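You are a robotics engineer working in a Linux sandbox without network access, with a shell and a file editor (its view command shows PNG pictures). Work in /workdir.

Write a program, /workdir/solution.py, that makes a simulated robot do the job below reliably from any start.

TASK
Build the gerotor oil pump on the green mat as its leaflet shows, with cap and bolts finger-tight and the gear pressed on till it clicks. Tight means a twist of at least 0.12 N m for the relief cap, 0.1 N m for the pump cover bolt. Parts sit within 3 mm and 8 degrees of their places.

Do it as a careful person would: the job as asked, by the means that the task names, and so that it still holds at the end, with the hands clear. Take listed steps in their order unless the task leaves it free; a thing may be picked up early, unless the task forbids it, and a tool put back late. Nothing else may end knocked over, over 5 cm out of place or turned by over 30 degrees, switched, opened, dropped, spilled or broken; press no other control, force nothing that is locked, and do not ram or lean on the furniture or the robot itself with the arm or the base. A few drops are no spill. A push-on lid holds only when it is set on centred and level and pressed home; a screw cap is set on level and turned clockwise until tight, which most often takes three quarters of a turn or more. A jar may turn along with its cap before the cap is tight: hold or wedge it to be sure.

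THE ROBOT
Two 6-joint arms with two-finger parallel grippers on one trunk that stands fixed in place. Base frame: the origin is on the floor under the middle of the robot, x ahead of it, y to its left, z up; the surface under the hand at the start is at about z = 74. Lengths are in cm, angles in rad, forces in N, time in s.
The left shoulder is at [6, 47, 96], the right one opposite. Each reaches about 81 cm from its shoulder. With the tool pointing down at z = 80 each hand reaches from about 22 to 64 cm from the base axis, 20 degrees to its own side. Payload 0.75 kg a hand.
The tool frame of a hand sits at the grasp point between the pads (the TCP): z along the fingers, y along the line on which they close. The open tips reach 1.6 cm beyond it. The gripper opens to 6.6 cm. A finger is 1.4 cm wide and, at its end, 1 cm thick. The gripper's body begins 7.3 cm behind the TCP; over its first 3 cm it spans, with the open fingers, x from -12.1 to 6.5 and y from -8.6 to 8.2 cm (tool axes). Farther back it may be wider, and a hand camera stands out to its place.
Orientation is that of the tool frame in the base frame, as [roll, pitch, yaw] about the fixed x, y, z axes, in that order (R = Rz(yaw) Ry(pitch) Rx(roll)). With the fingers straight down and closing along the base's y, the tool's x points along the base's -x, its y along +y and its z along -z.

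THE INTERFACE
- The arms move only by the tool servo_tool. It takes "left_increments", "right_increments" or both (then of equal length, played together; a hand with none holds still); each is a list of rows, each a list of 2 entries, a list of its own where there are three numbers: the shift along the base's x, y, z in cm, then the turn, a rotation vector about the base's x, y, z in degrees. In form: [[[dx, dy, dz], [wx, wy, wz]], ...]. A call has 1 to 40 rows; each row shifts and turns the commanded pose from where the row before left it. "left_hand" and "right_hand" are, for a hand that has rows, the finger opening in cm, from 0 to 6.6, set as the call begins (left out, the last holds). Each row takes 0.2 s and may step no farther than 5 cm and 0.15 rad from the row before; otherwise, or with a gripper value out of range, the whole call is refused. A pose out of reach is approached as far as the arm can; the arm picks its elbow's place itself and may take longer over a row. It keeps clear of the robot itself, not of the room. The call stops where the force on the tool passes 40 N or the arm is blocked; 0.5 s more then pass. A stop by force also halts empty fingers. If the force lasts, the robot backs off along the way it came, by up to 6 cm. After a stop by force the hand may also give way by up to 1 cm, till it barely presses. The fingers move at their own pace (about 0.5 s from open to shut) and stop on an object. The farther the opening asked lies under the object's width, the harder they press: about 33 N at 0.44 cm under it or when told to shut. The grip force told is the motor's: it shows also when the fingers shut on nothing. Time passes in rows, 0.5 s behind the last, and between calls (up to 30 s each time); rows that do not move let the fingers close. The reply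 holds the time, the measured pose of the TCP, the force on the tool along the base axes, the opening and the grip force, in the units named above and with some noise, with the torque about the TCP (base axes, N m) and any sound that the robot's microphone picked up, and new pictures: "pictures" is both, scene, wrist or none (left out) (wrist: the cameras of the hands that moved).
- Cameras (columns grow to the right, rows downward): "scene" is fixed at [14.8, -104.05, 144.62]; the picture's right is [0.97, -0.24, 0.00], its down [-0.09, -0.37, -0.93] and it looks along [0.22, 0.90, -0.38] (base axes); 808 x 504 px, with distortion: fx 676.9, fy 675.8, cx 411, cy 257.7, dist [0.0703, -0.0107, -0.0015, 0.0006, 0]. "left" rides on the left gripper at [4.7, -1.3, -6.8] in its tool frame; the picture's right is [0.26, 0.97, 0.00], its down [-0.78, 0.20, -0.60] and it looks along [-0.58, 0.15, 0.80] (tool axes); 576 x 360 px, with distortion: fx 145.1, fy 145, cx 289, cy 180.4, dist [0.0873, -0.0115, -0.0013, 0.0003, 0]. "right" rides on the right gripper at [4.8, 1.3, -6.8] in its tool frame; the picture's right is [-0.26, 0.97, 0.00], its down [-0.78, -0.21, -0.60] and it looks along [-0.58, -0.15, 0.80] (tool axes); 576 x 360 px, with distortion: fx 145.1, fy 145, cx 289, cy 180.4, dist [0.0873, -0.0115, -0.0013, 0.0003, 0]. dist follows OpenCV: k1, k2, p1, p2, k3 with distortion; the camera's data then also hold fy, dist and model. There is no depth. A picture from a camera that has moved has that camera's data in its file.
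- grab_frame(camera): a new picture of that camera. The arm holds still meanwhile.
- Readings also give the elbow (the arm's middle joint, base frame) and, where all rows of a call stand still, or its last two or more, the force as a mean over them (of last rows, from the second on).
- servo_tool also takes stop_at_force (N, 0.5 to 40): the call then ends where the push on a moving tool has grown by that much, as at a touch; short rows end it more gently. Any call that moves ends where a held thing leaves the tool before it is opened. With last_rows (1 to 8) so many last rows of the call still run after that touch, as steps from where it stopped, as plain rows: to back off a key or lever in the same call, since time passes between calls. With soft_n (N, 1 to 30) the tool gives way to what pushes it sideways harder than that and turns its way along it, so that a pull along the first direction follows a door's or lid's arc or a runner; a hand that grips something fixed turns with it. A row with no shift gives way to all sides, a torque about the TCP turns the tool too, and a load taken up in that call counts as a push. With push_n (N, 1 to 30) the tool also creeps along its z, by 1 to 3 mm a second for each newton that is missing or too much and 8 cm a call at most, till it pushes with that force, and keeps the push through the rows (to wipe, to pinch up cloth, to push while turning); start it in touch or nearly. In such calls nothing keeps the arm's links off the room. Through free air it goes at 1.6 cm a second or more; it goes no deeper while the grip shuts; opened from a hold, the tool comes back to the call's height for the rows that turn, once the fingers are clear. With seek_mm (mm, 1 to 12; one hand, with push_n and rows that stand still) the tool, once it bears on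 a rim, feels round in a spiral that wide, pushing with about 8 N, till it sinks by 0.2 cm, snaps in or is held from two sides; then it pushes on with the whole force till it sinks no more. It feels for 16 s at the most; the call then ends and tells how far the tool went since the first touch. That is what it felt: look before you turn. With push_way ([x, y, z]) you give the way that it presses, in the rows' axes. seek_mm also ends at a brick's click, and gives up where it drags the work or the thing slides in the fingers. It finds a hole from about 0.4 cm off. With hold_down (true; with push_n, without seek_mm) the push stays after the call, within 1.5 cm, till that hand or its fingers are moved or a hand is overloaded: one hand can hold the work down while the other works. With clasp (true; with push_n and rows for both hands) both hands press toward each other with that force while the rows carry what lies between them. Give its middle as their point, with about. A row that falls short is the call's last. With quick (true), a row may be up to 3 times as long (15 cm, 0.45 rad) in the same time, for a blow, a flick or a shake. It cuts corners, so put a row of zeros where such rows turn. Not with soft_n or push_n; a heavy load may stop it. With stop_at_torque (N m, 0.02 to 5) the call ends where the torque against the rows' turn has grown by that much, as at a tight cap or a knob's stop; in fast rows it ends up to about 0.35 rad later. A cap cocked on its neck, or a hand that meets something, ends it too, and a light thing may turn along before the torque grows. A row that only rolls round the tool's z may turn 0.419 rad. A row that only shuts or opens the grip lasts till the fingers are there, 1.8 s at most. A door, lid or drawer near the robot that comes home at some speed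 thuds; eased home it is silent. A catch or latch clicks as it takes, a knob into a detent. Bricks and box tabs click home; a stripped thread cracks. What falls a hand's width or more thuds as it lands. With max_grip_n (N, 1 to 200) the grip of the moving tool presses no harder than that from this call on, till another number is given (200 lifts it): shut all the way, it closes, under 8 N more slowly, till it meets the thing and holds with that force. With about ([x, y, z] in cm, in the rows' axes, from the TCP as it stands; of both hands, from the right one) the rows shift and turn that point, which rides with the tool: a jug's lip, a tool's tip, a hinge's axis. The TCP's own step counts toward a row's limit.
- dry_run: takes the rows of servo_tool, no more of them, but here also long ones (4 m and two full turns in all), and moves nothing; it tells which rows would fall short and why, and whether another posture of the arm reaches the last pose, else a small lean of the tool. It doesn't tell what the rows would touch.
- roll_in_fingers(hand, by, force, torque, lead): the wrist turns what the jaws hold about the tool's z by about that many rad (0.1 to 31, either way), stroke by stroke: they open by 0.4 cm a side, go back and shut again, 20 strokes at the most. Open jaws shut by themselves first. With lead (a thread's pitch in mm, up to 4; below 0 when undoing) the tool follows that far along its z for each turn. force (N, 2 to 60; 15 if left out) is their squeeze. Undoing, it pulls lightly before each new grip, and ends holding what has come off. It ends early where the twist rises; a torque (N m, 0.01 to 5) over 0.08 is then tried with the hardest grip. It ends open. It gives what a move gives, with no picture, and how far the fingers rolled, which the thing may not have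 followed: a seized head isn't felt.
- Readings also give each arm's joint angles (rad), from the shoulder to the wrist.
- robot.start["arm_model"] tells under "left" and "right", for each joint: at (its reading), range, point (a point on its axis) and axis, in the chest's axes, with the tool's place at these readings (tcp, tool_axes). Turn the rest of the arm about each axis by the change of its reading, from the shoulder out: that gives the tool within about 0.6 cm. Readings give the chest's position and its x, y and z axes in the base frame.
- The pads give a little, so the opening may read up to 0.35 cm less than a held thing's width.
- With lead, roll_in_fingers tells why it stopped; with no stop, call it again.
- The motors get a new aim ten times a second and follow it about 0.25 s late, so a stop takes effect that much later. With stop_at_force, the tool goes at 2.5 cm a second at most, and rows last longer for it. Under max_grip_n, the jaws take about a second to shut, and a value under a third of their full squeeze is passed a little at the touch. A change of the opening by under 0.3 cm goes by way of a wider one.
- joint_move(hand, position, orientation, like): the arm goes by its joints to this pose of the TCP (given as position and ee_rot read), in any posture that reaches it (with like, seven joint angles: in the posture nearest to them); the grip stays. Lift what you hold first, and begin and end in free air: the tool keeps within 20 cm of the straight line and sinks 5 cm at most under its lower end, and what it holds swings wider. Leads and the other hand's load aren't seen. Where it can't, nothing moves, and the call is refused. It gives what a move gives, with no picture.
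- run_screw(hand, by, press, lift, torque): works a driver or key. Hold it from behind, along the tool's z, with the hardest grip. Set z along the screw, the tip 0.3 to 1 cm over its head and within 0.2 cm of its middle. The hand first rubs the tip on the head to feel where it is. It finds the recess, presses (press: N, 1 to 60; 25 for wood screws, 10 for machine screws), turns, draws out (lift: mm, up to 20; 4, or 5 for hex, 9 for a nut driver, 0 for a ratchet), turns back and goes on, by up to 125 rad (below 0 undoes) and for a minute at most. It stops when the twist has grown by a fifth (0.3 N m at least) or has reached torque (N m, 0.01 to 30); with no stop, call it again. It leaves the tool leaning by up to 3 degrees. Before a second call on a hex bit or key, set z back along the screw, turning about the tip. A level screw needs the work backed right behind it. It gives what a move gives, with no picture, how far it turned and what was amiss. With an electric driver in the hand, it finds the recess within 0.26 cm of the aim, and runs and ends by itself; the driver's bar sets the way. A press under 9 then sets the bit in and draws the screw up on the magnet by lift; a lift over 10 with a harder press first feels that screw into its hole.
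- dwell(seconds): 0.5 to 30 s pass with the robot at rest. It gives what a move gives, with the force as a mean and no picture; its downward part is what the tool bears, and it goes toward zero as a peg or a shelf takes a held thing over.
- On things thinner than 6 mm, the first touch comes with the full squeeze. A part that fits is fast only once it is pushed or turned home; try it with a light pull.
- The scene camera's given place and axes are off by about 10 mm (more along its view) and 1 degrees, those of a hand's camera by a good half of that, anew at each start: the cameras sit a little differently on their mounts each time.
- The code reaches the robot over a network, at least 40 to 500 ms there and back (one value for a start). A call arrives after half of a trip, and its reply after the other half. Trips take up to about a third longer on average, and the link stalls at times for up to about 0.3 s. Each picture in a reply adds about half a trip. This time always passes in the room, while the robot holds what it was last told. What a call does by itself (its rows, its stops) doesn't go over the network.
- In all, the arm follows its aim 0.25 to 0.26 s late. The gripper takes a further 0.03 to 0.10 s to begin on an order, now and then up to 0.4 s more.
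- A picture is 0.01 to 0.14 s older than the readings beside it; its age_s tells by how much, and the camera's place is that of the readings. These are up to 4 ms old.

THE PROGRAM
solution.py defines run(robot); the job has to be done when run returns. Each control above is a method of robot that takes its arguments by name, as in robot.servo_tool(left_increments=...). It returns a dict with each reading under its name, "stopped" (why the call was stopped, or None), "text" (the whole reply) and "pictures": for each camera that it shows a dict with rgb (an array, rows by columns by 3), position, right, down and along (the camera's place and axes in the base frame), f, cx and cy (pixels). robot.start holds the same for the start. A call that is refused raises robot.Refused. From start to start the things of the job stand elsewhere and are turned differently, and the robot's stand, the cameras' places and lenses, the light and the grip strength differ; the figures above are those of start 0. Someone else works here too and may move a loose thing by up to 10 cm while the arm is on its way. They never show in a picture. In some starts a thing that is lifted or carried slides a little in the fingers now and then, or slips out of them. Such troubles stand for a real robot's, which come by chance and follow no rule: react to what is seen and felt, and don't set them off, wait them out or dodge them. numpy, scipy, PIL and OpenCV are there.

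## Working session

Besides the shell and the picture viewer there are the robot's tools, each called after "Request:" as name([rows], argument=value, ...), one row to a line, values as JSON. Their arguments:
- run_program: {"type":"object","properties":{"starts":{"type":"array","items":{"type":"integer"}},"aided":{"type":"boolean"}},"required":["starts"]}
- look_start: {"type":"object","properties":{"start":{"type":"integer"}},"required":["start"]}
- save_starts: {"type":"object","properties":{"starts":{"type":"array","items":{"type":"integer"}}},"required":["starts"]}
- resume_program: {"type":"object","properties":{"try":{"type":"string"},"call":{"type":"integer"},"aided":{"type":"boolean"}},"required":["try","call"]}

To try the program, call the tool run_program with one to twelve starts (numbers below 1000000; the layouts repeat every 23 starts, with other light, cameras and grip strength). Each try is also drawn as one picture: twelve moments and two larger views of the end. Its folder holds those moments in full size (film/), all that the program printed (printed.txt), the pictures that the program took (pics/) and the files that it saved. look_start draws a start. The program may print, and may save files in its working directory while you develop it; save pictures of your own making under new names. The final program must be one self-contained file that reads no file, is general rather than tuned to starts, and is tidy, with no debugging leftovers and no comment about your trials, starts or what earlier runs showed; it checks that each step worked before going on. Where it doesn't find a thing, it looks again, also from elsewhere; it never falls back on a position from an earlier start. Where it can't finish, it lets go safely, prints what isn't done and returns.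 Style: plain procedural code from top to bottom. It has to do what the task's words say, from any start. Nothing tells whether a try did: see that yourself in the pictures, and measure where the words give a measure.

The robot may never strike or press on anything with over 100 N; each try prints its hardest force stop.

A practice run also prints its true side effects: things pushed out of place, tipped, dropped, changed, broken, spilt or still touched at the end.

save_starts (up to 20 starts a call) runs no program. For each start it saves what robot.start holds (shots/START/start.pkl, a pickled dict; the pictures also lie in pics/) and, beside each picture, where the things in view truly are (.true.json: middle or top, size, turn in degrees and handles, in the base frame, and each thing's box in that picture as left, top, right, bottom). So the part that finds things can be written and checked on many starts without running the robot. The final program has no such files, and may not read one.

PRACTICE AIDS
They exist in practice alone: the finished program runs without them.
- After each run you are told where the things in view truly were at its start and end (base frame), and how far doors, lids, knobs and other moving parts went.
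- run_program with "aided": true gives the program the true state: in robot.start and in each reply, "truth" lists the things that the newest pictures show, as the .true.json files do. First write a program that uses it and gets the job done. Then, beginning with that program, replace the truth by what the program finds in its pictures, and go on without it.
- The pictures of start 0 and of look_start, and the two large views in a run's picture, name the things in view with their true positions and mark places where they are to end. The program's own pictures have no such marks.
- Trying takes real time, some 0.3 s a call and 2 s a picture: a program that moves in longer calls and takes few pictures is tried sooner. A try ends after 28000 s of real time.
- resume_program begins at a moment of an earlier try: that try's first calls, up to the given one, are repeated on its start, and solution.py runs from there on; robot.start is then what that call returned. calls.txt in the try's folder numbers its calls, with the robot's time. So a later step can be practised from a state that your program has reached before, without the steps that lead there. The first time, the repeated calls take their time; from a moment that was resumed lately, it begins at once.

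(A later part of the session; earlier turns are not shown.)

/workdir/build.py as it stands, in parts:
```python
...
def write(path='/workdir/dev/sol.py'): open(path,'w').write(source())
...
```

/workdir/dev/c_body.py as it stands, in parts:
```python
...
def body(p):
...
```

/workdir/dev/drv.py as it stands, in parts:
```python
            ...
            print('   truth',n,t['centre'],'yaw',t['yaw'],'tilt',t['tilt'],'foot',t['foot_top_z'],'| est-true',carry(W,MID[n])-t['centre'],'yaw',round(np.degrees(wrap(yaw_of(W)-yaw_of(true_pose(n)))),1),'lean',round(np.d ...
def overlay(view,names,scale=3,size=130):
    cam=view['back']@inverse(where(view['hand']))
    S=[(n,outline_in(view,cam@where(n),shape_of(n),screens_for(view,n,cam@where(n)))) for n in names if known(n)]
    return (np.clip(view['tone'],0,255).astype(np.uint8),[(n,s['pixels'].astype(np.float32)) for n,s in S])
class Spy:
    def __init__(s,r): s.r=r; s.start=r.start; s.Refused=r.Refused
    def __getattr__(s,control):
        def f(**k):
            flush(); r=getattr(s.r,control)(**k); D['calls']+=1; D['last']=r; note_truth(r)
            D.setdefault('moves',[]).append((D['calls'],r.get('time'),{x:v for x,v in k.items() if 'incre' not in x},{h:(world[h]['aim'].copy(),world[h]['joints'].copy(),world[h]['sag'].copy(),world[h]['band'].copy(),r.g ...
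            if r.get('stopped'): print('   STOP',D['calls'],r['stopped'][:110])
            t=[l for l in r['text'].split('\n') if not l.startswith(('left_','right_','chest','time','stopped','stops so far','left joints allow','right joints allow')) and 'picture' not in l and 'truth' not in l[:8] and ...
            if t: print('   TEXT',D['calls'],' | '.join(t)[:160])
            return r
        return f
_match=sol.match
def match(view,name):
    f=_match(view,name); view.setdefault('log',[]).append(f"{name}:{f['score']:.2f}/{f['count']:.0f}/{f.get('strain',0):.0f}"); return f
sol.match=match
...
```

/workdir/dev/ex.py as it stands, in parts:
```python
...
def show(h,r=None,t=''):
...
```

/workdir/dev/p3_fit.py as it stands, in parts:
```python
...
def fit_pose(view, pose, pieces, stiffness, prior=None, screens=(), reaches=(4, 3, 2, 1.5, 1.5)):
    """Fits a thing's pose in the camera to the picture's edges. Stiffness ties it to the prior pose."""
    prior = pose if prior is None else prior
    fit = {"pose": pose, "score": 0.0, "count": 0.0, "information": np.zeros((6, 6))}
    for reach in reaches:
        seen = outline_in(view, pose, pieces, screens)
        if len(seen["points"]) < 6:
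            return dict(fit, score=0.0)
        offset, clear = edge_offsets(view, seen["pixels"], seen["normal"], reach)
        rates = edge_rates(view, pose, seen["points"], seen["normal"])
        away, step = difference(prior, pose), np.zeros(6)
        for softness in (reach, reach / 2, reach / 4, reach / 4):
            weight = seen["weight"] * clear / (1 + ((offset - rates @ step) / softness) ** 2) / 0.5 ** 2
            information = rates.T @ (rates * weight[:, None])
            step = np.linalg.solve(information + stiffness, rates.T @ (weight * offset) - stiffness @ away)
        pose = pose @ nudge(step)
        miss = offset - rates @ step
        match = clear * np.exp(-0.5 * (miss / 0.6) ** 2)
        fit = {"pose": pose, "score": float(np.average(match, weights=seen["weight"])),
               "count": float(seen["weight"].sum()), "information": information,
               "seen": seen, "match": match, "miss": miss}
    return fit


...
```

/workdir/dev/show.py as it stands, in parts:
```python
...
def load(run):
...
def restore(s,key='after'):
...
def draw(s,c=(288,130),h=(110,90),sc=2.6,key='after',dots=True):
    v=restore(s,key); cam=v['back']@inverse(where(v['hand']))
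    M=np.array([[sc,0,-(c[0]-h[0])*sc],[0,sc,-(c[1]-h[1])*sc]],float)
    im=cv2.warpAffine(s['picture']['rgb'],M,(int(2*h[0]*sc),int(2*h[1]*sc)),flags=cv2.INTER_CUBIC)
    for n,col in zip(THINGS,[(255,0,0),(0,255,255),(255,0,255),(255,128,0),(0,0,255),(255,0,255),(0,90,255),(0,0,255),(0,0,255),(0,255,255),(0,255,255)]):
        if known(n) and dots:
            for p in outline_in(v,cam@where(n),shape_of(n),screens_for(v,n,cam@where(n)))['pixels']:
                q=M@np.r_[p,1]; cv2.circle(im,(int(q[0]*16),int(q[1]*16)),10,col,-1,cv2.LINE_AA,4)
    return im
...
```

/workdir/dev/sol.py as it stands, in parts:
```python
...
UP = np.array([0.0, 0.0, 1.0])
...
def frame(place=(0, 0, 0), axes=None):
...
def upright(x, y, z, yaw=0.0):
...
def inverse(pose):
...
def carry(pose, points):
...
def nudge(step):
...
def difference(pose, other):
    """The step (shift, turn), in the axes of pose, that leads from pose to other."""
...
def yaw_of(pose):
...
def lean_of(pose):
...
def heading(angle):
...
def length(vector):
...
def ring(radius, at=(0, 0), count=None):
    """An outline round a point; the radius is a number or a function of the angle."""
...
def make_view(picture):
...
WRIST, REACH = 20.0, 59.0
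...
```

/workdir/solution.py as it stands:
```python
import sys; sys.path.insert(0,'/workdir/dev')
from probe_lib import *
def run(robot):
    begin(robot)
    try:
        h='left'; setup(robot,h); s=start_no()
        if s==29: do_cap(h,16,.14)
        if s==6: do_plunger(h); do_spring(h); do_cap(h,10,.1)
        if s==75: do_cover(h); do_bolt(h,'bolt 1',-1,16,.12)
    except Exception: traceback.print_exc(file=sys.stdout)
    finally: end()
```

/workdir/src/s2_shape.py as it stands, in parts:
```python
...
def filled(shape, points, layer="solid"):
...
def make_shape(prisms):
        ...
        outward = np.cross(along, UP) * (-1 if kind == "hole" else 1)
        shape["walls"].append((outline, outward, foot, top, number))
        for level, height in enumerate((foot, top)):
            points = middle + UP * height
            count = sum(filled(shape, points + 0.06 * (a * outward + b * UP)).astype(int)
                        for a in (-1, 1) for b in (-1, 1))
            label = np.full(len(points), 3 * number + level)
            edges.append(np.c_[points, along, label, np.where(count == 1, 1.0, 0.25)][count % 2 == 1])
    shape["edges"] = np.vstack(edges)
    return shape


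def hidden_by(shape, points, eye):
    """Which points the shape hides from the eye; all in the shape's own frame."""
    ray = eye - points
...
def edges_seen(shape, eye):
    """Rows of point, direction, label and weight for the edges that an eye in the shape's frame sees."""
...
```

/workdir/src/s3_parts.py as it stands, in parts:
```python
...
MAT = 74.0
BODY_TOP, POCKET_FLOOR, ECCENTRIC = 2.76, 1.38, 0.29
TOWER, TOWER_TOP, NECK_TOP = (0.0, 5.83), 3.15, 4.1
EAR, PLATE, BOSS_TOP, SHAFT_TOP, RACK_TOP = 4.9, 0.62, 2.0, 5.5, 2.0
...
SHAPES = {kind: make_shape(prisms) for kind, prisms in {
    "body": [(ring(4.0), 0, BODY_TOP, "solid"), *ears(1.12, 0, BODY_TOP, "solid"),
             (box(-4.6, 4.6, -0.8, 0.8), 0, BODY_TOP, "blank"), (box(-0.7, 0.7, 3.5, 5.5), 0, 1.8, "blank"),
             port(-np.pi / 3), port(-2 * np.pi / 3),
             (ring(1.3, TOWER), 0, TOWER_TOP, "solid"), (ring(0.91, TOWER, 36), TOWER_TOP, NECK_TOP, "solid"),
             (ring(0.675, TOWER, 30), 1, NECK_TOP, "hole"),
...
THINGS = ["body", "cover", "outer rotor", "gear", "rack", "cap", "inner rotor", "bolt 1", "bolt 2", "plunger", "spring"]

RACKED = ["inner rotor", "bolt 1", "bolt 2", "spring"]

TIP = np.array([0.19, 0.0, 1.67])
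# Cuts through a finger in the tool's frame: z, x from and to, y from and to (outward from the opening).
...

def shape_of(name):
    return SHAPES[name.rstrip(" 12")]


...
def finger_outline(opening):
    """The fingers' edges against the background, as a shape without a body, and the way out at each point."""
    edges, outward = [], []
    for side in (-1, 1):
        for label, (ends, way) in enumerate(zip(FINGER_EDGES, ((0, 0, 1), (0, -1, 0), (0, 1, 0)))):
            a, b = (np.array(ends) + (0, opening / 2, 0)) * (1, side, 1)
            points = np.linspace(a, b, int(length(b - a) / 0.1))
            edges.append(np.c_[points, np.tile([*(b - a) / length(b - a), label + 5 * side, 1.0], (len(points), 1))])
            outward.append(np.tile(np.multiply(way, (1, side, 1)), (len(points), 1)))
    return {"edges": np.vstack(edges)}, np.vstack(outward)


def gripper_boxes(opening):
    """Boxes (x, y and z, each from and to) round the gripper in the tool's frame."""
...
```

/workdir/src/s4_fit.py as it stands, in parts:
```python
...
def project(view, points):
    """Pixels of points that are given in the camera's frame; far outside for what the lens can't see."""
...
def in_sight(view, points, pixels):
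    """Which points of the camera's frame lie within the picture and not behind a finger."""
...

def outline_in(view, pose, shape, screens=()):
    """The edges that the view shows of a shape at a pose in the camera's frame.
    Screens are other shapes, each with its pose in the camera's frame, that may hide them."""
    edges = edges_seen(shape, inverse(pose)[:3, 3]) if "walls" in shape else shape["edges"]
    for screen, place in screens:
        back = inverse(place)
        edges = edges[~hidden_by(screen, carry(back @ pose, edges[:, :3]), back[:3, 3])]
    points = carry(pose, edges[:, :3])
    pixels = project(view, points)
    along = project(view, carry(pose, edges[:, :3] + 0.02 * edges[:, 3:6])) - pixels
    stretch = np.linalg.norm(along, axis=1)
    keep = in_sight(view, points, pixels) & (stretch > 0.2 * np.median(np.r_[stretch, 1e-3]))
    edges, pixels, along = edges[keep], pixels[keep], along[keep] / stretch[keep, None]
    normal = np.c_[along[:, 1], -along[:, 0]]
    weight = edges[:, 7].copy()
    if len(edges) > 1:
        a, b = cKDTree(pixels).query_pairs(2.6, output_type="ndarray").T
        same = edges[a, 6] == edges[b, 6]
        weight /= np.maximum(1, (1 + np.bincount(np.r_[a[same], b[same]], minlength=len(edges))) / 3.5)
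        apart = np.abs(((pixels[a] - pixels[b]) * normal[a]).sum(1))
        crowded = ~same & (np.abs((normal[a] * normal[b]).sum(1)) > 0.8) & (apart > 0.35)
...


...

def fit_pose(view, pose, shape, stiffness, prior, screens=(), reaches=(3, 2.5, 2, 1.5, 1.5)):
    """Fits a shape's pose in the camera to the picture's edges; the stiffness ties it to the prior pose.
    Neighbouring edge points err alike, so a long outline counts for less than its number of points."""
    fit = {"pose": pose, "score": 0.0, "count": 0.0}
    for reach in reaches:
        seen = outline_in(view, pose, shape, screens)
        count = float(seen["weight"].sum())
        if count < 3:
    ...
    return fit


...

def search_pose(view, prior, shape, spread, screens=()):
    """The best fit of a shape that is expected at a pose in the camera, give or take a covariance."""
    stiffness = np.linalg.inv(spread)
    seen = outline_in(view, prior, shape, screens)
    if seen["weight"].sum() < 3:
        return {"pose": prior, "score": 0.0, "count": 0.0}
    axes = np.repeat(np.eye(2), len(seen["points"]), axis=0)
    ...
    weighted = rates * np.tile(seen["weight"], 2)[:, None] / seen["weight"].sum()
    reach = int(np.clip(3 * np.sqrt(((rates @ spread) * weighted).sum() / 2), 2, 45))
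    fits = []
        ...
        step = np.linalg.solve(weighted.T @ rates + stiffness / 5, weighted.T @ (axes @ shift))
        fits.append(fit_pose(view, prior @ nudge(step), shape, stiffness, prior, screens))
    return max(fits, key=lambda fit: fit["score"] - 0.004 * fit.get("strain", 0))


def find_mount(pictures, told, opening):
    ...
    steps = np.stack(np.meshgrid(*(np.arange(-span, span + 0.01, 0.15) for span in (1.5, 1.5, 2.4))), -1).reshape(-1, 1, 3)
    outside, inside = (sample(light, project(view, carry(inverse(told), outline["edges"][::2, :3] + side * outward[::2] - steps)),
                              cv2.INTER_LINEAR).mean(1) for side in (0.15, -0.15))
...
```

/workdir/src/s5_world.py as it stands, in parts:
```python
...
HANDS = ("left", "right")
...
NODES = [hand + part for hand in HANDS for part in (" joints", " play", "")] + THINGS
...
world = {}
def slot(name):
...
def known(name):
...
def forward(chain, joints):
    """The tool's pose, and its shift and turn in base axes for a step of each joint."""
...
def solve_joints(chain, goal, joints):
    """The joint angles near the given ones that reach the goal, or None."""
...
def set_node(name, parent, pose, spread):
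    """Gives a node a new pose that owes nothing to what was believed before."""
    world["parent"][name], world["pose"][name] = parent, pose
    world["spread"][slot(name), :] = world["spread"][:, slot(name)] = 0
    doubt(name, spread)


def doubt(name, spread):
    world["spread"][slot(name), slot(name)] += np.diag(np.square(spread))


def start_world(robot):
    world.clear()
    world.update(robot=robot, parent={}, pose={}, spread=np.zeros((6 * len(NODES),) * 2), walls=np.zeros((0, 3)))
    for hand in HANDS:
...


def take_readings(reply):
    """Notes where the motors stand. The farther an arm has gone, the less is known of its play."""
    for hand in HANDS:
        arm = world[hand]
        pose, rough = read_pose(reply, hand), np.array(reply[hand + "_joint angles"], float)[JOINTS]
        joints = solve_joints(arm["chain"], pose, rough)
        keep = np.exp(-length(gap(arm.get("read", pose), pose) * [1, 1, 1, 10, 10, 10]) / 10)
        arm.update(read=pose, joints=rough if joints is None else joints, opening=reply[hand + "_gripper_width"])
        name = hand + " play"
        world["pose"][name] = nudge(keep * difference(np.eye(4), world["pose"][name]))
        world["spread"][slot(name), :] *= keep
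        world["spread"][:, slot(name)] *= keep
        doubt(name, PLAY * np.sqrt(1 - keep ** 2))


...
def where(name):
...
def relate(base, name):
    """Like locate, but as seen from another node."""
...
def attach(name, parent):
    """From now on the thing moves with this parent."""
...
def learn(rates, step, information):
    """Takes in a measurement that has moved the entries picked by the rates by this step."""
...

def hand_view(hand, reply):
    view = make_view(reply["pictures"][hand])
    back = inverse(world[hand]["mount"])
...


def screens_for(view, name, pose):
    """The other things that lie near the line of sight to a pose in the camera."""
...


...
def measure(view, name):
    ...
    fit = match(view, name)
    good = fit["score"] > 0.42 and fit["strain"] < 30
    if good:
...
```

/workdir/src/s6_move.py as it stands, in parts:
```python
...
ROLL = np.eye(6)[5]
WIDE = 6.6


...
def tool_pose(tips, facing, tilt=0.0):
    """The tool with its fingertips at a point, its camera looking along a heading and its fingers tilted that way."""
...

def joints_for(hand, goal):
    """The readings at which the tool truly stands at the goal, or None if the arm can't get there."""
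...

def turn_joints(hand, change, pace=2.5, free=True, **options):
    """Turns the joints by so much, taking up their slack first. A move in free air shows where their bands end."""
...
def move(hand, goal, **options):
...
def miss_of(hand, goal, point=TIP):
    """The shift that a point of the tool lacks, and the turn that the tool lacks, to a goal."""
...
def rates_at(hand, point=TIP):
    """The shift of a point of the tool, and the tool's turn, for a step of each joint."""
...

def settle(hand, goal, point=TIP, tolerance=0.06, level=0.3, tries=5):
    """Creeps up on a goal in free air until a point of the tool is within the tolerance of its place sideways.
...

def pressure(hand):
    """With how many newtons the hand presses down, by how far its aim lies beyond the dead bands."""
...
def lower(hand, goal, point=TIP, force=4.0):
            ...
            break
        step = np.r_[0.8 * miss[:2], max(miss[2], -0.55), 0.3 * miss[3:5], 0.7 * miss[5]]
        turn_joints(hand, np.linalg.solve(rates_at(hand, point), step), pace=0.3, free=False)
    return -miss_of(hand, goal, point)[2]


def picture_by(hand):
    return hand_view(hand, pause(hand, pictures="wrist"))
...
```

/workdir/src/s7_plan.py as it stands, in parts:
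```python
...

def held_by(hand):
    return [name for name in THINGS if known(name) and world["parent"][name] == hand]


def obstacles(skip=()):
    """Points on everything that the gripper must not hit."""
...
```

View /workdir/v/a.png

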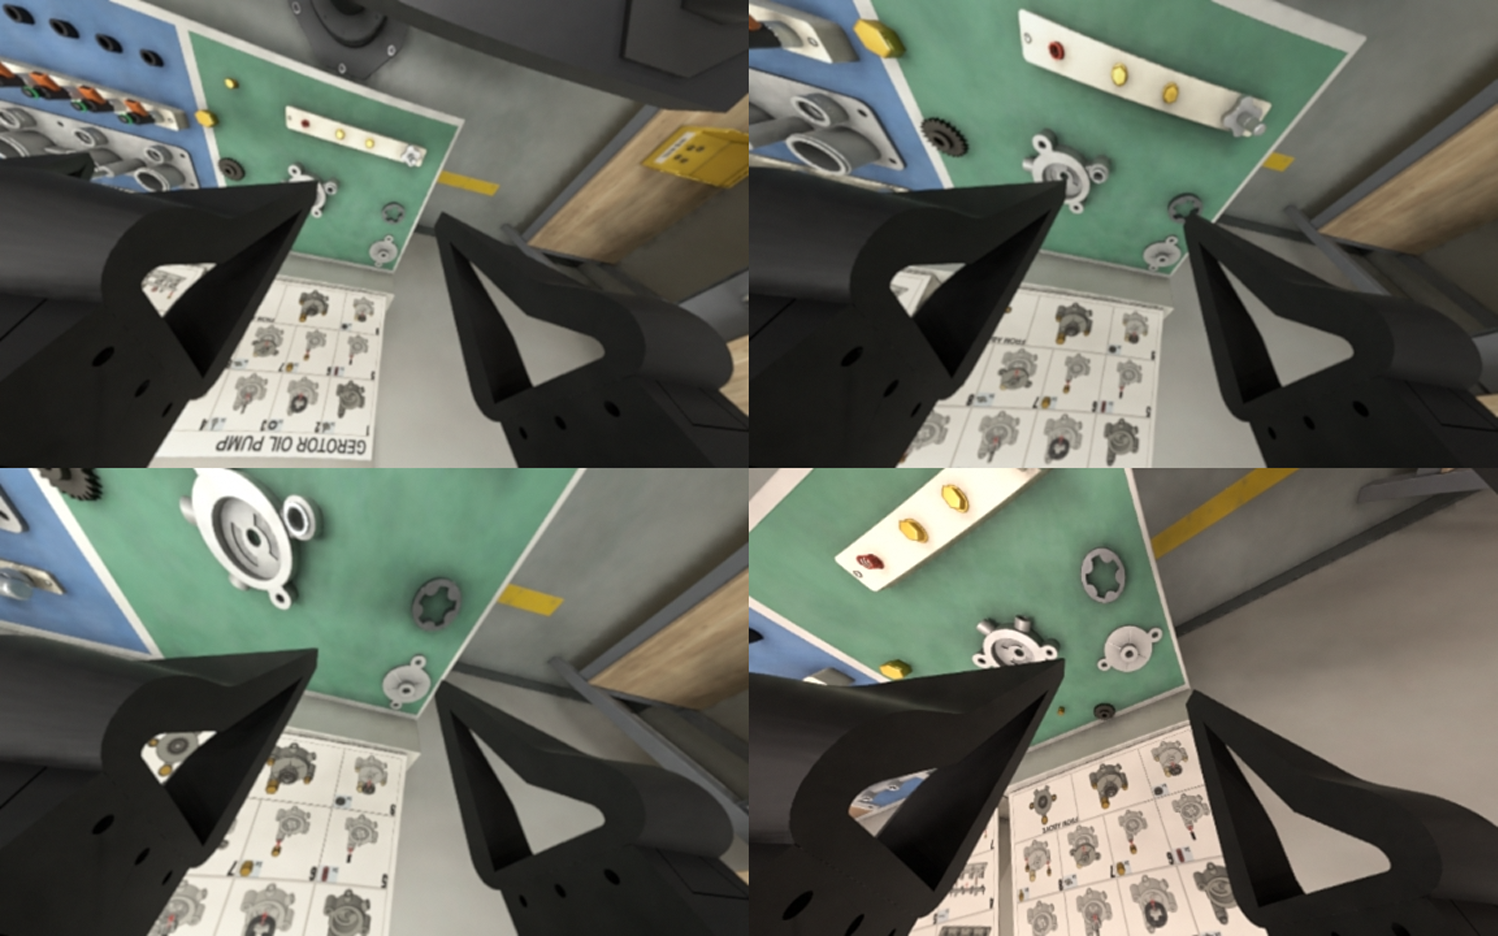

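```bash
cd /workdir
python3 - <<'E'
s=open('src/s2_shape.py').read()
s=s.replace('''    shape["edges"] = np.vstack(edges)
    return shape
''','''    shape["edges"] = np.vstack(edges)
    grid = np.meshgrid(*(np.arange(a + 0.05, b, 0.16) for a, b in shape["bounds"].T))
    grid = np.stack(grid, -1).reshape(-1, 3)
    shape["bulk"] = grid[filled(shape, grid)]
    return shape
''')
s+='''

def visible_edges(members, screens, eye):
    """The edges that an eye sees of a group of shapes, with other shapes in the way. Each shape comes with its pose."""
    found = []
    for number, (shape, pose) in enumerate(members):
        edges = edges_seen(shape, carry(inverse(pose), eye))
        edges = np.c_[carry(pose, edges[:, :3]), edges[:, 3:6] @ pose[:3, :3].T, edges[:, 6] + 100 * number, edges[:, 7]]
        for screen, place in members[:number] + members[number + 1:] + screens:
            back = inverse(place)
            edges = edges[~hidden_by(screen, carry(back, edges[:, :3]), carry(back, eye))]
        found.append(edges)
    return np.vstack(found)
'''
open('src/s2_shape.py','w').write(s)

s=open('src/s3_parts.py').read()
s=s.replace('as a shape without a body, and the way out','and the way out').replace('return {"edges": np.vstack(edges)}, np.vstack(outward)','return np.vstack(edges), np.vstack(outward)')
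open('src/s3_parts.py','w').write(s)

s=open('src/s4_fit.py').read()
a=s.index('def outline_in'); b=s.index('    points = carry(pose, edges[:, :3])')
s=s[:a]+'''def outline_in(view, pose, edges):
    """Where the picture shows a thing's edges, for a pose of it in the camera's frame."""
'''+s[b:]
s=s.replace('def fit_pose(view, pose, shape, stiffness, prior, screens=(), reaches','def fit_pose(view, pose, edges, stiffness, prior, reaches')
s=s.replace("Fits a shape's pose","Fits a thing's pose").replace('seen = outline_in(view, pose, shape, screens)','seen = outline_in(view, pose, edges)')
s=s.replace('def search_pose(view, prior, shape, spread, screens=()):\n    """The best fit of a shape that','def search_pose(view, prior, edges, spread, farthest):\n    """The best fit of a thing that')
s=s.replace('outline_in(view, prior, shape, screens)','outline_in(view, prior, edges)').replace('/ 2), 2, 45))','/ 2), 2, farthest))').replace('prior @ nudge(step), shape, stiffness, prior, screens)','prior @ nudge(step), edges, stiffness, prior)')
s=s.replace('fit = {"pose": pose, "score": 0.0, "count": 0.0}','fit = {"pose": pose, "score": 0.0, "count": 0.0, "strain": 0.0}').replace('return {"pose": prior, "score": 0.0, "count": 0.0}','return {"pose": prior, "score": 0.0, "count": 0.0, "strain": 0.0}').replace('fit.get("strain", 0)','fit["strain"]')
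s=s.replace('outline["edges"][::2, :3]','outline[::2, :3]')
open('src/s4_fit.py','w').write(s)

s=open('src/s5_world.py').read()
a=s.index('def screens_for')
s=s[:a]+'''def children_of(parent):
    return [name for name in THINGS if known(name) and world["parent"][name] == parent]


def edges_of(view, name):
    """The edges that the camera should see of a thing and of all that it carries, in the thing's own frame."""
    group, back = [name] + children_of(name), inverse(where(name))
    eye = (back @ where(view["hand"]) @ inverse(view["back"]))[:3, 3]
    others = [(shape_of(other), back @ where(other)) for other in THINGS if other not in group and known(other)]
    screens = [(shape, place) for shape, place in others if length(np.cross(place[:3, 3], eye)) / length(eye)
               < np.abs(shape["bounds"]).max() + np.abs(shape_of(name)["bounds"]).max()]
    return visible_edges([(shape_of(member), back @ where(member)) for member in group], screens, eye)


def match(view, name, farthest=45):
    """Fits a thing to the picture, within so many pixels of where it is believed to be."""
    pose, rates = relate(view["hand"], name)
    pose = view["back"] @ pose
    points = carry(pose, shape_of(name)["edges"][::5, :3])
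    edges = edges_of(view, name) if in_sight(view, points, project(view, points)).any() else np.zeros((0, 8))
    fit = search_pose(view, pose, edges, rates @ world["spread"] @ rates.T, farthest)
    return dict(fit, rates=rates, step=difference(pose, fit["pose"]))


def measure(view, name, farthest=45):
    """Whether the picture shows the thing where it is believed to be; if so, the belief is corrected."""
    fit = match(view, name, farthest)
    good = fit["score"] > 0.42 and fit["strain"] < 30
    if good:
        learn(fit["rates"], fit["step"], fit["information"])
    return good
'''
open('src/s5_world.py','w').write(s)

s=open('src/s7_plan.py').read()
s=s.replace('''def held_by(hand):
    return [name for name in THINGS if known(name) and world["parent"][name] == hand]


''','').replace('held_by(hand)','children_of(hand)')
open('src/s7_plan.py','w').write(s)

s=open('dev/drv.py').read()
s=s.replace("def match(view,name):\n    f=_match(view,name);","def match(view,name,farthest=45):\n    f=_match(view,name,farthest);")
a=s.index('def overlay'); b=s.index('class Spy'); s=s[:a]+s[b:]
open('dev/drv.py','w').write(s)
s=open('dev/show.py').read()
s=s.replace("outline_in(v,cam@where(n),shape_of(n),screens_for(v,n,cam@where(n)))","outline_in(v,cam@where(n),edges_of(v,n))")
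open('dev/show.py','w').write(s)
E
python3 build.py; cd dev; python3 - <<'E'
from show import *
import time
t=time.time()
S=load('017_start75'); n=len(S)
for s in S[-8:]:
    v=restore(s,'world'); t=time.time(); out=[]
    for n in THINGS:
        if known(n):
            f=match(v,n); ok=measure(v,n)
            if f['count']: out.append(f"{n}:{f['score']:.2f}/{f['count']:.0f}/{f['strain']:.0f}")
    T=[t_ for t_ in s['truth'] if t_['name']=='pump body'][0]
    print(out,(carry(where('body'),(0,.97,2.05))-T['centre']).round(2),round((time.time()-t)/2,2))
c=world['left']['chain']; np.set_printoptions(suppress=True,precision=2); print(c['points'],c['axes'],c['at'],c['range'].T,c['tool'])
E
```

```text
['body:0.60/208/1', 'cover:0.65/109/0', 'outer rotor:0.85/24/0', 'gear:0.80/278/0', 'rack:0.68/225/0', 'inner rotor:0.66/69/0', 'bolt 1:0.50/35/0', 'bolt 2:0.70/62/0', 'spring:0.23/16/1'] [ 0.05 -0.09  0.03] 0.56
['body:0.56/213/0', 'cover:0.65/103/0', 'outer rotor:0.57/53/1', 'gear:0.81/274/1', 'rack:0.65/204/0', 'inner rotor:0.69/22/0', 'bolt 1:0.54/34/0', 'bolt 2:0.65/70/0', 'spring:0.28/10/1'] [ 0.05 -0.1  -0.06] 0.55
['body:0.57/205/0', 'cover:0.64/110/0', 'outer rotor:0.87/22/0', 'gear:0.79/273/0', 'rack:0.66/225/0', 'inner rotor:0.66/63/0', 'bolt 1:0.65/34/0', 'bolt 2:0.69/64/0', 'spring:0.23/16/3'] [ 0.05 -0.1   0.04] 0.48
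['body:0.57/202/1', 'cover:0.65/108/0', 'outer rotor:0.86/19/0', 'gear:0.80/273/1', 'rack:0.66/225/0', 'inner rotor:0.69/60/0', 'bolt 1:0.64/34/0', 'bolt 2:0.67/65/0', 'spring:0.28/17/2'] [ 0.04 -0.1   0.04] 0.38
['body:0.48/191/3', 'cover:0.50/95/0', 'outer rotor:0.51/60/1', 'gear:0.79/285/4', 'rack:0.63/200/2', 'inner rotor:0.60/18/2', 'bolt 1:0.68/30/0', 'bolt 2:0.55/79/3', 'spring:0.43/10/0'] [ 0.12 -0.12 -0.06] 0.44
['body:0.56/232/1', 'cover:0.58/160/1', 'gear:0.72/201/0', 'rack:0.67/235/2', 'inner rotor:0.57/165/2', 'bolt 1:0.62/57/0', 'bolt 2:0.73/54/1', 'spring:0.25/38/2'] [ 0.1  -0.18  0.04] 0.51
['body:0.36/219/26', 'cover:0.65/132/34', 'rack:0.73/204/1', 'inner rotor:0.45/91/1', 'bolt 1:0.24/35/1', 'bolt 2:0.78/56/1', 'spring:0.43/40/15'] [1.71 0.85 0.04] 0.41
['body:0.59/237/2', 'cover:0.78/142/0', 'gear:0.84/58/2', 'rack:0.68/237/1', 'inner rotor:0.45/56/3', 'bolt 1:0.53/39/1', 'bolt 2:0.76/45/2', 'spring:0.34/31/1'] [ 0.42 -0.36  0.04] 0.31
[[  6.01  47.01  91.2 ]
 [  6.01  47.01  96.  ]
 [ 10.08  43.78 126.14]
 [ 25.61  31.46 123.5 ]
 [ 33.38  25.3  122.18]
 [ 33.28  25.36 111.71]] [[ 0.    0.   -1.  ]
 [ 0.62  0.78  0.  ]
 [ 0.62  0.78  0.  ]
 [-0.78  0.62  0.13]
 [ 0.62  0.78 -0.  ]
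 [ 0.01 -0.01  1.  ]] [ 0.67 -0.03  1.73  0.    1.45  0.67] [[-3.05 -1.82  0.03 -3.05 -1.83 -3.05]
 [ 3.05  1.22  3.11  3.05  2.2   3.05]] [[ -1.     0.    -0.01  33.19]
 [  0.     1.     0.01  25.41]
 [  0.01   0.01  -1.   102.21]
 [  0.     0.     0.     1.  ]]
```

```bash
cd /workdir; python3 - <<'E'
s=open('src/s5_world.py').read()
s=s.replace('''def doubt(name, spread):
    world["spread"][slot(name), slot(name)] += np.diag(np.square(spread))
''','''def doubt(name, spread, axes=None):
    """The node may have shifted and turned by so much, in its own axes or in those of a pose in the room."""
    turned = np.eye(6) if axes is None else np.kron(np.eye(2), where(name)[:3, :3].T @ axes[:3, :3])
    world["spread"][slot(name), slot(name)] += turned @ np.diag(np.square(spread)) @ turned.T
''')
s=s.replace('''    world["spread"][slot(name), :] = world["spread"][:, slot(name)] = 0
    doubt(name, spread)
''','''    world["spread"][slot(name), :] = world["spread"][:, slot(name)] = 0
    doubt(name, spread)


def stand(name, pose, spread, lean=0.002):
    """Like set_node, for a thing that rests on the mat: it is free to shift and turn only on the level."""
    set_node(name, None, pose, np.zeros(6))
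    doubt(name, [spread[0], spread[0], 0.02 + lean, lean, lean, spread[1]], np.eye(4))
''')
s=s.replace('''    world.update(robot=robot, parent={}, pose={}, spread=np.zeros((6 * len(NODES),) * 2), walls=np.zeros((0, 3)))''',
'''    world.update(robot=robot, parent={}, pose={}, spread=np.zeros((6 * len(NODES),) * 2), walls=np.zeros((0, 3)),
                 working=None, heard="")''')
s=s.replace('''def hand_view(hand, reply):
    view = make_view(reply["pictures"][hand])''','''def hand_view(hand, reply):
    view = make_view(reply["pictures"][hand])''')
open('src/s5_world.py','w').write(s)

s=open('src/s6_move.py').read()
s=s.replace('''WIDE = 6.6
''','''WIDE, WRIST, ARM = 6.6, 20.0, 60.6
LEVEL = np.eye(4)
''')
s=s.replace('''        take_readings(reply)
        if reply["stopped"]:
            arm["aim"], arm["sag"] = arm["joints"], np.zeros(6)
            return reply
        arm["aim"] = path[min(first + 40, len(path)) - 1]
    return reply
''','''        take_readings(reply)
        world["heard"] += str(reply.get("heard") or "")
        arm["aim"] = path[min(first + 40, len(path)) - 1]
        if reply["stopped"]:
            arm["aim"], arm["sag"] = arm["joints"], np.zeros(6)
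        for name in children_of(hand):
            if arm["opening"] < 0.5 or "left the tool" in (reply["stopped"] or ""):
                attach(name, None)
                raise RuntimeError(f"the {name} slipped out of the fingers")
        if reply["stopped"]:
            break
    return reply
''')
a=s.index('def joints_for'); b=s.index('def turn_joints')
s=s[:a]+'''def postures(hand, tools):
    """For any number of tool poses: how far the wrist is from the shoulder, and the rough joint angles, elbow up."""
    across, ahead = tools[..., :3, 1], tools[..., :3, 2]
    wrist = tools[..., :3, 3] - WRIST * ahead - world[hand]["chain"]["points"][1]
    stretch = np.linalg.norm(wrist, axis=-1)
    bearing, rise = np.arctan2(wrist[..., 1], wrist[..., 0]), np.arcsin(wrist[..., 2] / stretch)
    bend = np.arccos(np.minimum(stretch / ARM, 1))
    forearm = np.stack([np.cos(bend - rise) * np.cos(bearing), np.cos(bend - rise) * np.sin(bearing), np.sin(rise - bend)], -1)
    side = np.stack([-np.sin(bearing), np.cos(bearing), 0 * bearing], -1)
    hinge = np.cross(forearm, ahead)
    return stretch, np.stack([-bearing, np.pi / 2 - 0.2 - rise - bend, 2 * bend + 0.2,
                              np.arctan2(-(side * ahead).sum(-1), (side * hinge).sum(-1)),
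                              np.arccos(np.clip((forearm * ahead).sum(-1), -1, 1)),
                              np.arctan2((np.cross(hinge, ahead) * across).sum(-1), (hinge * across).sum(-1))], -1)


def joints_for(hand, goal):
    """The readings at which the tool truly stands at the goal, or None if the arm can't get there."""
    arm = world[hand]
    goal = goal @ inverse(world["pose"][hand + " play"] @ world["pose"][hand])
    joints = solve_joints(arm["chain"], goal, postures(hand, goal)[1] + [0, -0.02, 0.04, 0, 0, 0])
    if joints is None:
        return None
    joints = joints - arm["error"]
    low, high = arm["chain"]["range"].T
    return joints if (joints > low + 0.08).all() and (joints < high - 0.05).all() else None


'''+s[b:]
a=s.index('def settle'); b=s.index('def pressure')
s=s[:a]+'''def joint_steps(hand, step, allowed, point, sticky):
    """The joints' change for a step of a point of the tool. Sticky joints are left alone where the others can do."""
    step, rates = step / allowed, rates_at(hand, point) / allowed[:, None]
    change = np.linalg.solve(rates.T @ rates + np.eye(6), rates.T @ step)
    for joint in sticky:
        others = rates * (np.arange(6) != joint)
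        without = np.linalg.solve(others.T @ others + np.eye(6), others.T @ step)
        if length(others @ without - step) < 0.75:
            rates, change = others, without
    return change


def settle(hand, goal, point=TIP, tolerance=0.06, level=0.3, tries=5):
    """Creeps up on a goal in free air until a point of the tool is within the tolerance of its place sideways.
    The shoulder, which sticks the most, always comes from above."""
    allowed = np.array([tolerance, tolerance, level, 0.022, 0.022, tolerance / 6])
    for _ in range(tries):
        miss = miss_of(hand, goal, point)
        if max(length(miss[:2]) / tolerance, np.abs(miss / allowed).max()) < 1:
            return
        change = joint_steps(hand, miss, allowed, point, (1, 2, 5, 3, 0))
        if change[1] < -1e-4:
            turn_joints(hand, change + np.array([0, -0.025, 0, 0, 0.025, 0]))
            move(hand, goal, pace=0.6)
        else:
            turn_joints(hand, 0.85 * change)


'''+s[b:]
s=s.replace('''        step = np.r_[0.8 * miss[:2], max(miss[2], -0.55), 0.3 * miss[3:5], 0.7 * miss[5]]
        turn_joints(hand, np.linalg.solve(rates_at(hand, point), step), pace=0.3, free=False)
''','''        step = np.r_[0.8 * miss[:2], max(miss[2], -0.5), 0.5 * miss[3:5], 0.7 * miss[5]]
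        change = joint_steps(hand, step, np.array([0.04, 0.04, 0.08, 0.015, 0.015, 0.01]), point, (2, 5, 3, 0))
        turn_joints(hand, change, pace=0.3, free=False)
''')
s=s[:s.index('def picture_by')].rstrip()+'\n'
open('src/s6_move.py','w').write(s)
E
cat > src/s7_plan.py <<'E'
# ---------------------------------------------------------------- reach and room

REACH = 59.0
CORNERS = np.array([(x, side * y, z) for side in (-1, 1) for x, y, z in ((7, 2.8, -6.5), (-12.3, 3, -9.5), (0, 8.7, -7.2))])


def tilt_of(tools):
    return np.arccos(np.clip(-tools[..., 2, 2], -1, 1))


def awkwardness(hand, tools):
    """A cost for each of any number of tool poses; endless where the arm can't go or the gripper meets the mat."""
    stretch, joints = postures(hand, tools)
    twist, pitch, roll = np.abs(joints[..., 3]), joints[..., 4], np.abs(joints[..., 5])
    lowest = tools[..., 2, 3] + (tools[..., 2, :3] @ CORNERS.T).min(-1)
    possible = (stretch < REACH) & (stretch > 24) & (pitch > 0.25) & (pitch < 2) & (twist < 1.9) & (roll < 2.4) & (lowest > MAT + 0.8)
    cost = 2 * tilt_of(tools) + 0.4 * twist + 0.2 * roll + 2 * np.maximum(0, 0.6 - pitch) + 0.1 * np.maximum(0, stretch - 56)
    return np.where(possible, cost, np.inf)


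def raised(hand, tool, height):
    """The tool so much higher, and drawn toward the shoulder if it would be out of reach there."""
    tool = frame(UP * height) @ tool
    stretch, joints = postures(hand, tool)
    return frame(-1.1 * max(0.0, stretch - REACH - 0.4) * heading(-joints[0])) @ tool


def points_on(names):
    return np.vstack([np.zeros((0, 3))] + [carry(where(name), shape_of(name)["edges"][::3, :3]) for name in names])


def standing(skip=()):
    """The things that are known and not in a hand."""
    return [name for name in THINGS if known(name) and name not in skip and world["parent"][name] not in HANDS]


def obstacles(skip=()):
    return np.vstack([world["walls"], points_on(standing(skip))])


def room_round(tool, boxes, points):
    """The least distance from boxes in the tool's frame to the points."""
    local = carry(inverse(tool), points)
    local = local[(np.abs(local - (-2, 0, -7)) < (14, 12, 17)).all(1), None]
    outside = np.maximum(np.maximum(boxes[:, :, 0] - local, local - boxes[:, :, 1]), 0)
    return np.sqrt((outside ** 2).sum(2).min(initial=81))


def best_of(hand, tools, costs, boxes, points):
    """The cost and the index of the best of these tool poses, with heed to the room round the gripper."""
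    costs, best = costs + awkwardness(hand, tools), (np.inf, None)
    for index in np.argsort(costs)[:150]:
        if costs[index] >= best[0]:
            break
        room = room_round(tools[index], boxes, points)
        cost = costs[index] + 0.5 / min(room + 1e-6, 2) - 0.25
        if room > 0.25 and cost < best[0]:
            best = cost, index
    return best


def travel(hand, goal, opening=None):
    """Goes up, across and down to a pose in free air, no higher than it takes to clear everything on the way."""
    arm, start, points = world[hand], where(hand), obstacles()
    boxes = gripper_boxes(max(arm["opening"], opening or 0))
    for name in children_of(hand):
        outline = carry(world["pose"][name], shape_of(name)["edges"][:, :3])
        boxes = np.vstack([boxes, np.c_[outline.min(0), outline.max(0)][None]])
    ways = []
    for level in max(start[2, 3], goal[2, 3]) + np.arange(0, 14, 1.5):
        ends = [raised(hand, pose, level - pose[2, 3]) for pose in (start, goal)]
        joints = [joints_for(hand, pose) for pose in ends]
        if joints[0] is None or joints[1] is None:
            continue
        tools = np.array([forward(arm["chain"], step + arm["error"])[0] for step in np.linspace(*joints, 16)])
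        lowest = tools[:, 2, 3] + (tools[:, None, 2, :3, None] * boxes).min(3).sum(2).min(1)
        room = min(lowest.min() - MAT, *(room_round(tool, boxes, points) for tool in tools))
        ways.append((room - 0.03 * level, level, ends))
        if room > 1.5:
            break
    if not ways:
        raise RuntimeError(f"the {hand} arm has no way to go")
    _, level, ends = max(ways, key=lambda way: way[0])
    if level > start[2, 3] + 0.5:
        move(hand, ends[0], pace=1.5)
    if level > goal[2, 3] + 0.5:
        move(hand, ends[1], opening=opening)
    move(hand, goal, pace=2.5 if level <= goal[2, 3] + 0.5 else 1.5, opening=opening)


def side_of(hand):
    return 1 if hand == "left" else -1


def park(hand):
    travel(hand, tool_pose((24, 34 * side_of(hand), MAT + 30), -0.7 * side_of(hand)))


def call_on(hand):
    """Only one arm is over the mat at a time."""
    if world["working"] != hand:
        park(HANDS[hand == "left"])
        world["working"] = hand

# ---------------------------------------------------------------- grips and places

TILTS = np.array([0, 0.13, 0.25, 0.36, 0.47, 0.58, 0.69, 0.8])
# For each kind: the fingertips' height on it, its width there, the hand's facings, and the cost of fitting it aslant.
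HOLDS = {"outer rotor": (0.6, 5.5, range(0, 360, 20), 12), "inner rotor": (2.1, 1.2, range(0, 360, 20), 4),
         "plunger": (0.65, 1.2, range(0, 360, 20), 5), "spring": (1.35, 1.1, range(0, 360, 20), 4),
         "gear": (1.05, 2.18, range(0, 360, 20), 4), "cap": (0.5, 2.17, range(0, 360, 60), 30),
         "bolt": (0.52, 1.3, range(0, 360, 60), 4), "cover": (0.85, 2.76, [0, 75, 90, 105, 180, 255, 270, 285], 4),
         "body": (1.6, 1.1, (), 0)}


def lying(pose):
    return pose[2, 2] < 0.7


def grips_of(name, pose):
    """The tool's poses, in the part's own frame, for all grips on a part that rests as this pose does."""
    height, _, facings, _ = HOLDS[kind_of(name)]
    holds = [(UP * height, facing, tilt) for facing in np.radians(facings) for tilt in TILTS]
    if name == "body":
        holds = [(heading(angle) * (3.43 + ECCENTRIC * np.cos(angle) / 2) + UP * height, angle + side * np.pi / 2, tilt)
                 for angle in np.radians([-90, 40, 48, 56, 124, 132, 140]) for side in (-1, 1) for tilt in TILTS]
    if lying(pose):
        above = np.arctan2(pose[2, 1], pose[2, 0])
        holds = [(UP * height, above + np.pi * (side > 0), side * (lean_of(pose) - tilt)) for side in (-1, 1) for tilt in TILTS]
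    grips = np.array([tool_pose(point + 0.35 * abs(np.sin(tilt)) * UP + 0.3 * np.sin(tilt) * heading(facing), facing, tilt)
                      for point, facing, tilt in holds])
    tools = pose @ grips
    lowest = tools[:, 2, 3] + tools[:, 2, :3] @ TIP - 0.5 * np.abs(tools[:, 2, 0])
    grips[:, :3, 3] += np.maximum(0, MAT + 0.15 - lowest)[:, None] * pose[2, :3]
    return grips


def opening_for(name):
    return min(WIDE, HOLDS[kind_of(name)][1] + 1.4)


def best_grip(hand, name, grips, costs):
    pose = where(name)
    points = obstacles([name] + children_of(name) + ["rack"] * (name in RACKED and not lying(pose)))
    return best_of(hand, pose @ grips, costs, gripper_boxes(opening_for(name)), points)


def seats_of(name):
    """The poses on the body, as it is believed to be, in which a part may end up."""
    x, y, z = SEATS[name]
    yaws = np.arange(18) * np.pi / 9
    if name == "inner rotor":
        yaws = 1.25 * yaw_of(world["pose"]["outer rotor"]) + np.arange(4) * np.pi / 2
    if name == "cover":
        yaws = (0, np.pi)
    return np.array([upright(x, y, z, yaw) for yaw in yaws])


def fitting_costs(name, grips):
    """How awkward it is for the main hand to fit a part with each of these grips."""
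    cost = HOLDS[kind_of(name)][3] * tilt_of(grips)
    if world["parent"].get("outer rotor") != "body" and name != "outer rotor":
        return cost
    return cost + awkwardness(world["main"], (where("body") @ seats_of(name))[:, None] @ grips).min(0)


def site_costs(hand, places):
    """How ill a hand can work from straight above on a body at each of these places."""
    points = (places @ np.array([[*SEATS[name], 1] for name in ("cap", "bolt 1", "bolt 2", "gear")]).T)[:, :2].transpose(0, 2, 1)
    far = np.linalg.norm(points - world[hand]["chain"]["points"][1, :2], axis=2)
    high = world["walls"][np.abs(world["walls"][:, 2] - MAT - 15) < 2, :2]
    free = cKDTree(high).query(points)[0].min(1)
    cost = 0.25 * np.maximum(0, far.max(1) - 53) + 0.2 * np.maximum(0, 34 - far.min(1)) + 0.3 * np.maximum(0, 16 - free)
    return np.where((far.max(1) < 57) & (far.min(1) > 26) & (free > 13.5), cost, 12 + far.max(1) / 4)


def place_costs(name, places):
    """What it would still take to fit a part that rested, in like manner, at each of these places."""
    hand = world["main"]
    if name == "body":
        return site_costs(hand, places)
    grips = grips_of(name, places[0])
    costs = (awkwardness(hand, places[:, None] @ grips) + fitting_costs(name, grips)).min(1)
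    return np.minimum(costs, 12 + np.linalg.norm(places[:, :2, 3] - world[hand]["chain"]["points"][1, :2], axis=1) / 4)


def footprints(name, places):
    outline = shape_of(name)["edges"][:, :3] @ places[0, :3, :3].T
    outline = outline[np.argmax(outline[:, :2] @ ring(1, count=20).T, axis=0)] @ places[0, :3, :3]
    return (places[:, :2, :3] @ np.vstack([outline, outline / 2]).T + places[:, :2, 3:]).transpose(0, 2, 1)


def clearances(name, places, points):
    return cKDTree(points[:, :2]).query(footprints(name, places))[0].min(1)


def mat_places(name, rest):
    """A grid of places wholly on the green mat for a part that rests like this pose."""
    pose, half = world["mat"]
    steps = [np.linspace(-size, size, int(size / 0.9)) for size in half]
    spots = np.array([pose @ frame((x, y, 0)) for x in steps[0] for y in steps[1]])
    turns = np.array([upright(0, 0, rest[2, 3] - MAT, yaw) @ frame(axes=rest) for yaw in np.arange(12) * np.pi / 6])
    places = (spots[:, None] @ turns).reshape(-1, 4, 4)
    inside = np.abs((footprints(name, places) - pose[:2, 3]) @ pose[:2, :2]) < half - (1.5 if name == "body" else 0.5)
    return places[inside.all((1, 2))]


def best_shift(name, keep_clear=np.zeros((0, 3))):
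    """(cost, hand, grip, place) for the best way to set a part down elsewhere."""
    pose, grips = where(name), grips_of(name, where(name))
    rests = [pose] * int(lying(pose)) + [upright(0, 0, MAT)] * (kind_of(name) not in ("bolt", "inner rotor"))
    others, best = np.vstack([points_on(standing([name] + children_of(name))), keep_clear]), (np.inf, None, None, None)
    boxes, points = gripper_boxes(opening_for(name)), obstacles([name] + children_of(name))
    for rest in rests:
        places = mat_places(name, rest)
        room = clearances(name, places, others)
        places, room = places[room > 1.5], room[room > 1.5]
        if not len(places):
            continue
        costs = place_costs(name, places) + 2.5 / np.minimum(room, 6) + 0.015 * np.linalg.norm(places[:, :3, 3] - pose[:3, 3], axis=1)
        for hand in HANDS:
            onward = (awkwardness(hand, places[:, None] @ grips) + costs[:, None]).min(0)
            for _ in range(3):
                cost, index = best_grip(hand, name, grips, onward)
                if index is None or cost >= best[0]:
                    break
                rest_cost, place = best_of(hand, places @ grips[index], costs, boxes, points)
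                cost += rest_cost - onward[index] + 0.5 * (hand != world["main"])
                if cost < best[0]:
                    best = cost, hand, grips[index], places[place]
                onward[index] = np.inf
    return best


def best_site(hand):
    """(cost, place, parts in the way) for where this hand had best build the pump."""
    places = np.concatenate([where("body")[None], mat_places("body", upright(0, 0, MAT))])
    costs = site_costs(hand, places) + np.where(clearances("body", places, points_on(["rack"])) > 2, 0, np.inf)
    loose = [name for name in standing(["body", "rack"] + RACKED) if world["parent"][name] is None]
    blocked = np.array([clearances("body", places, points_on([name])) < 2 for name in loose]).reshape(len(loose), len(places))
    costs += 1.5 * blocked.sum(0) + 1.5 * (np.arange(len(places)) > 0)
    best = np.argmin(costs)
    return costs[best], places[best], [name for name, hit in zip(loose, blocked[:, best]) if hit]


def choose_arm():
    """The arm that builds the pump is the one that gets best at the rack, the parts and a site for the body."""
    costs = {}
    for hand in HANDS:
        costs[hand] = best_site(hand)[0]
        for name in SEATS:
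            grips = grips_of(name, where(name))
            cost = (awkwardness(hand, where(name) @ grips) + HOLDS[kind_of(name)][3] * tilt_of(grips)).min()
            costs[hand] += min(cost, 30) if name in RACKED else min(cost, 3)
    world["main"] = min(HANDS, key=costs.get)
E
python3 - <<'E'
s=open('/workdir/src/s3_parts.py').read()
s=s.replace('''def shape_of(name):
    return SHAPES[name.rstrip(" 12")]
''','''def kind_of(name):
    return name.rstrip(" 12")


def shape_of(name):
    return SHAPES[kind_of(name)]
''')
s=s.replace('''
RACKED = ["inner rotor", "bolt 1", "bolt 2", "spring"]
''','''# Where the parts stand in the rack, and where they end on the body, in the order of the leaflet.
RACK_HOLES = {"inner rotor": upright(0, 0, RACK_TOP, 0.44), "bolt 1": upright(8.1, 0, RACK_TOP, np.pi / 6),
              "bolt 2": upright(13.6, 0, RACK_TOP, np.pi / 6), "spring": upright(19.6, 0, 0.9)}
RACKED = list(RACK_HOLES)
SEATS = {"outer rotor": (ECCENTRIC, 0, POCKET_FLOOR), "inner rotor": (0, 0, POCKET_FLOOR), "plunger": (*TOWER, 0.6),
         "spring": (*TOWER, 2.2), "cap": (*TOWER, 3.15), "cover": (0, 0, BODY_TOP), "bolt 1": (-EAR, 0, BODY_TOP + PLATE),
         "bolt 2": (EAR, 0, BODY_TOP + PLATE), "gear": (0, 0, POCKET_FLOOR + 3.55)}
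''')
open('/workdir/src/s3_parts.py','w').write(s)
E
cat build.py
```

```text
import glob,sys
def source(): return '\n\n'.join(open(f).read().strip('\n')+'\n' for f in sorted(glob.glob('/workdir/src/s*.py')))
def write(path='/workdir/dev/sol.py'): open(path,'w').write(source())
if __name__=='__main__':
    write()
    if 'final' in sys.argv: write('/workdir/solution.py')
```

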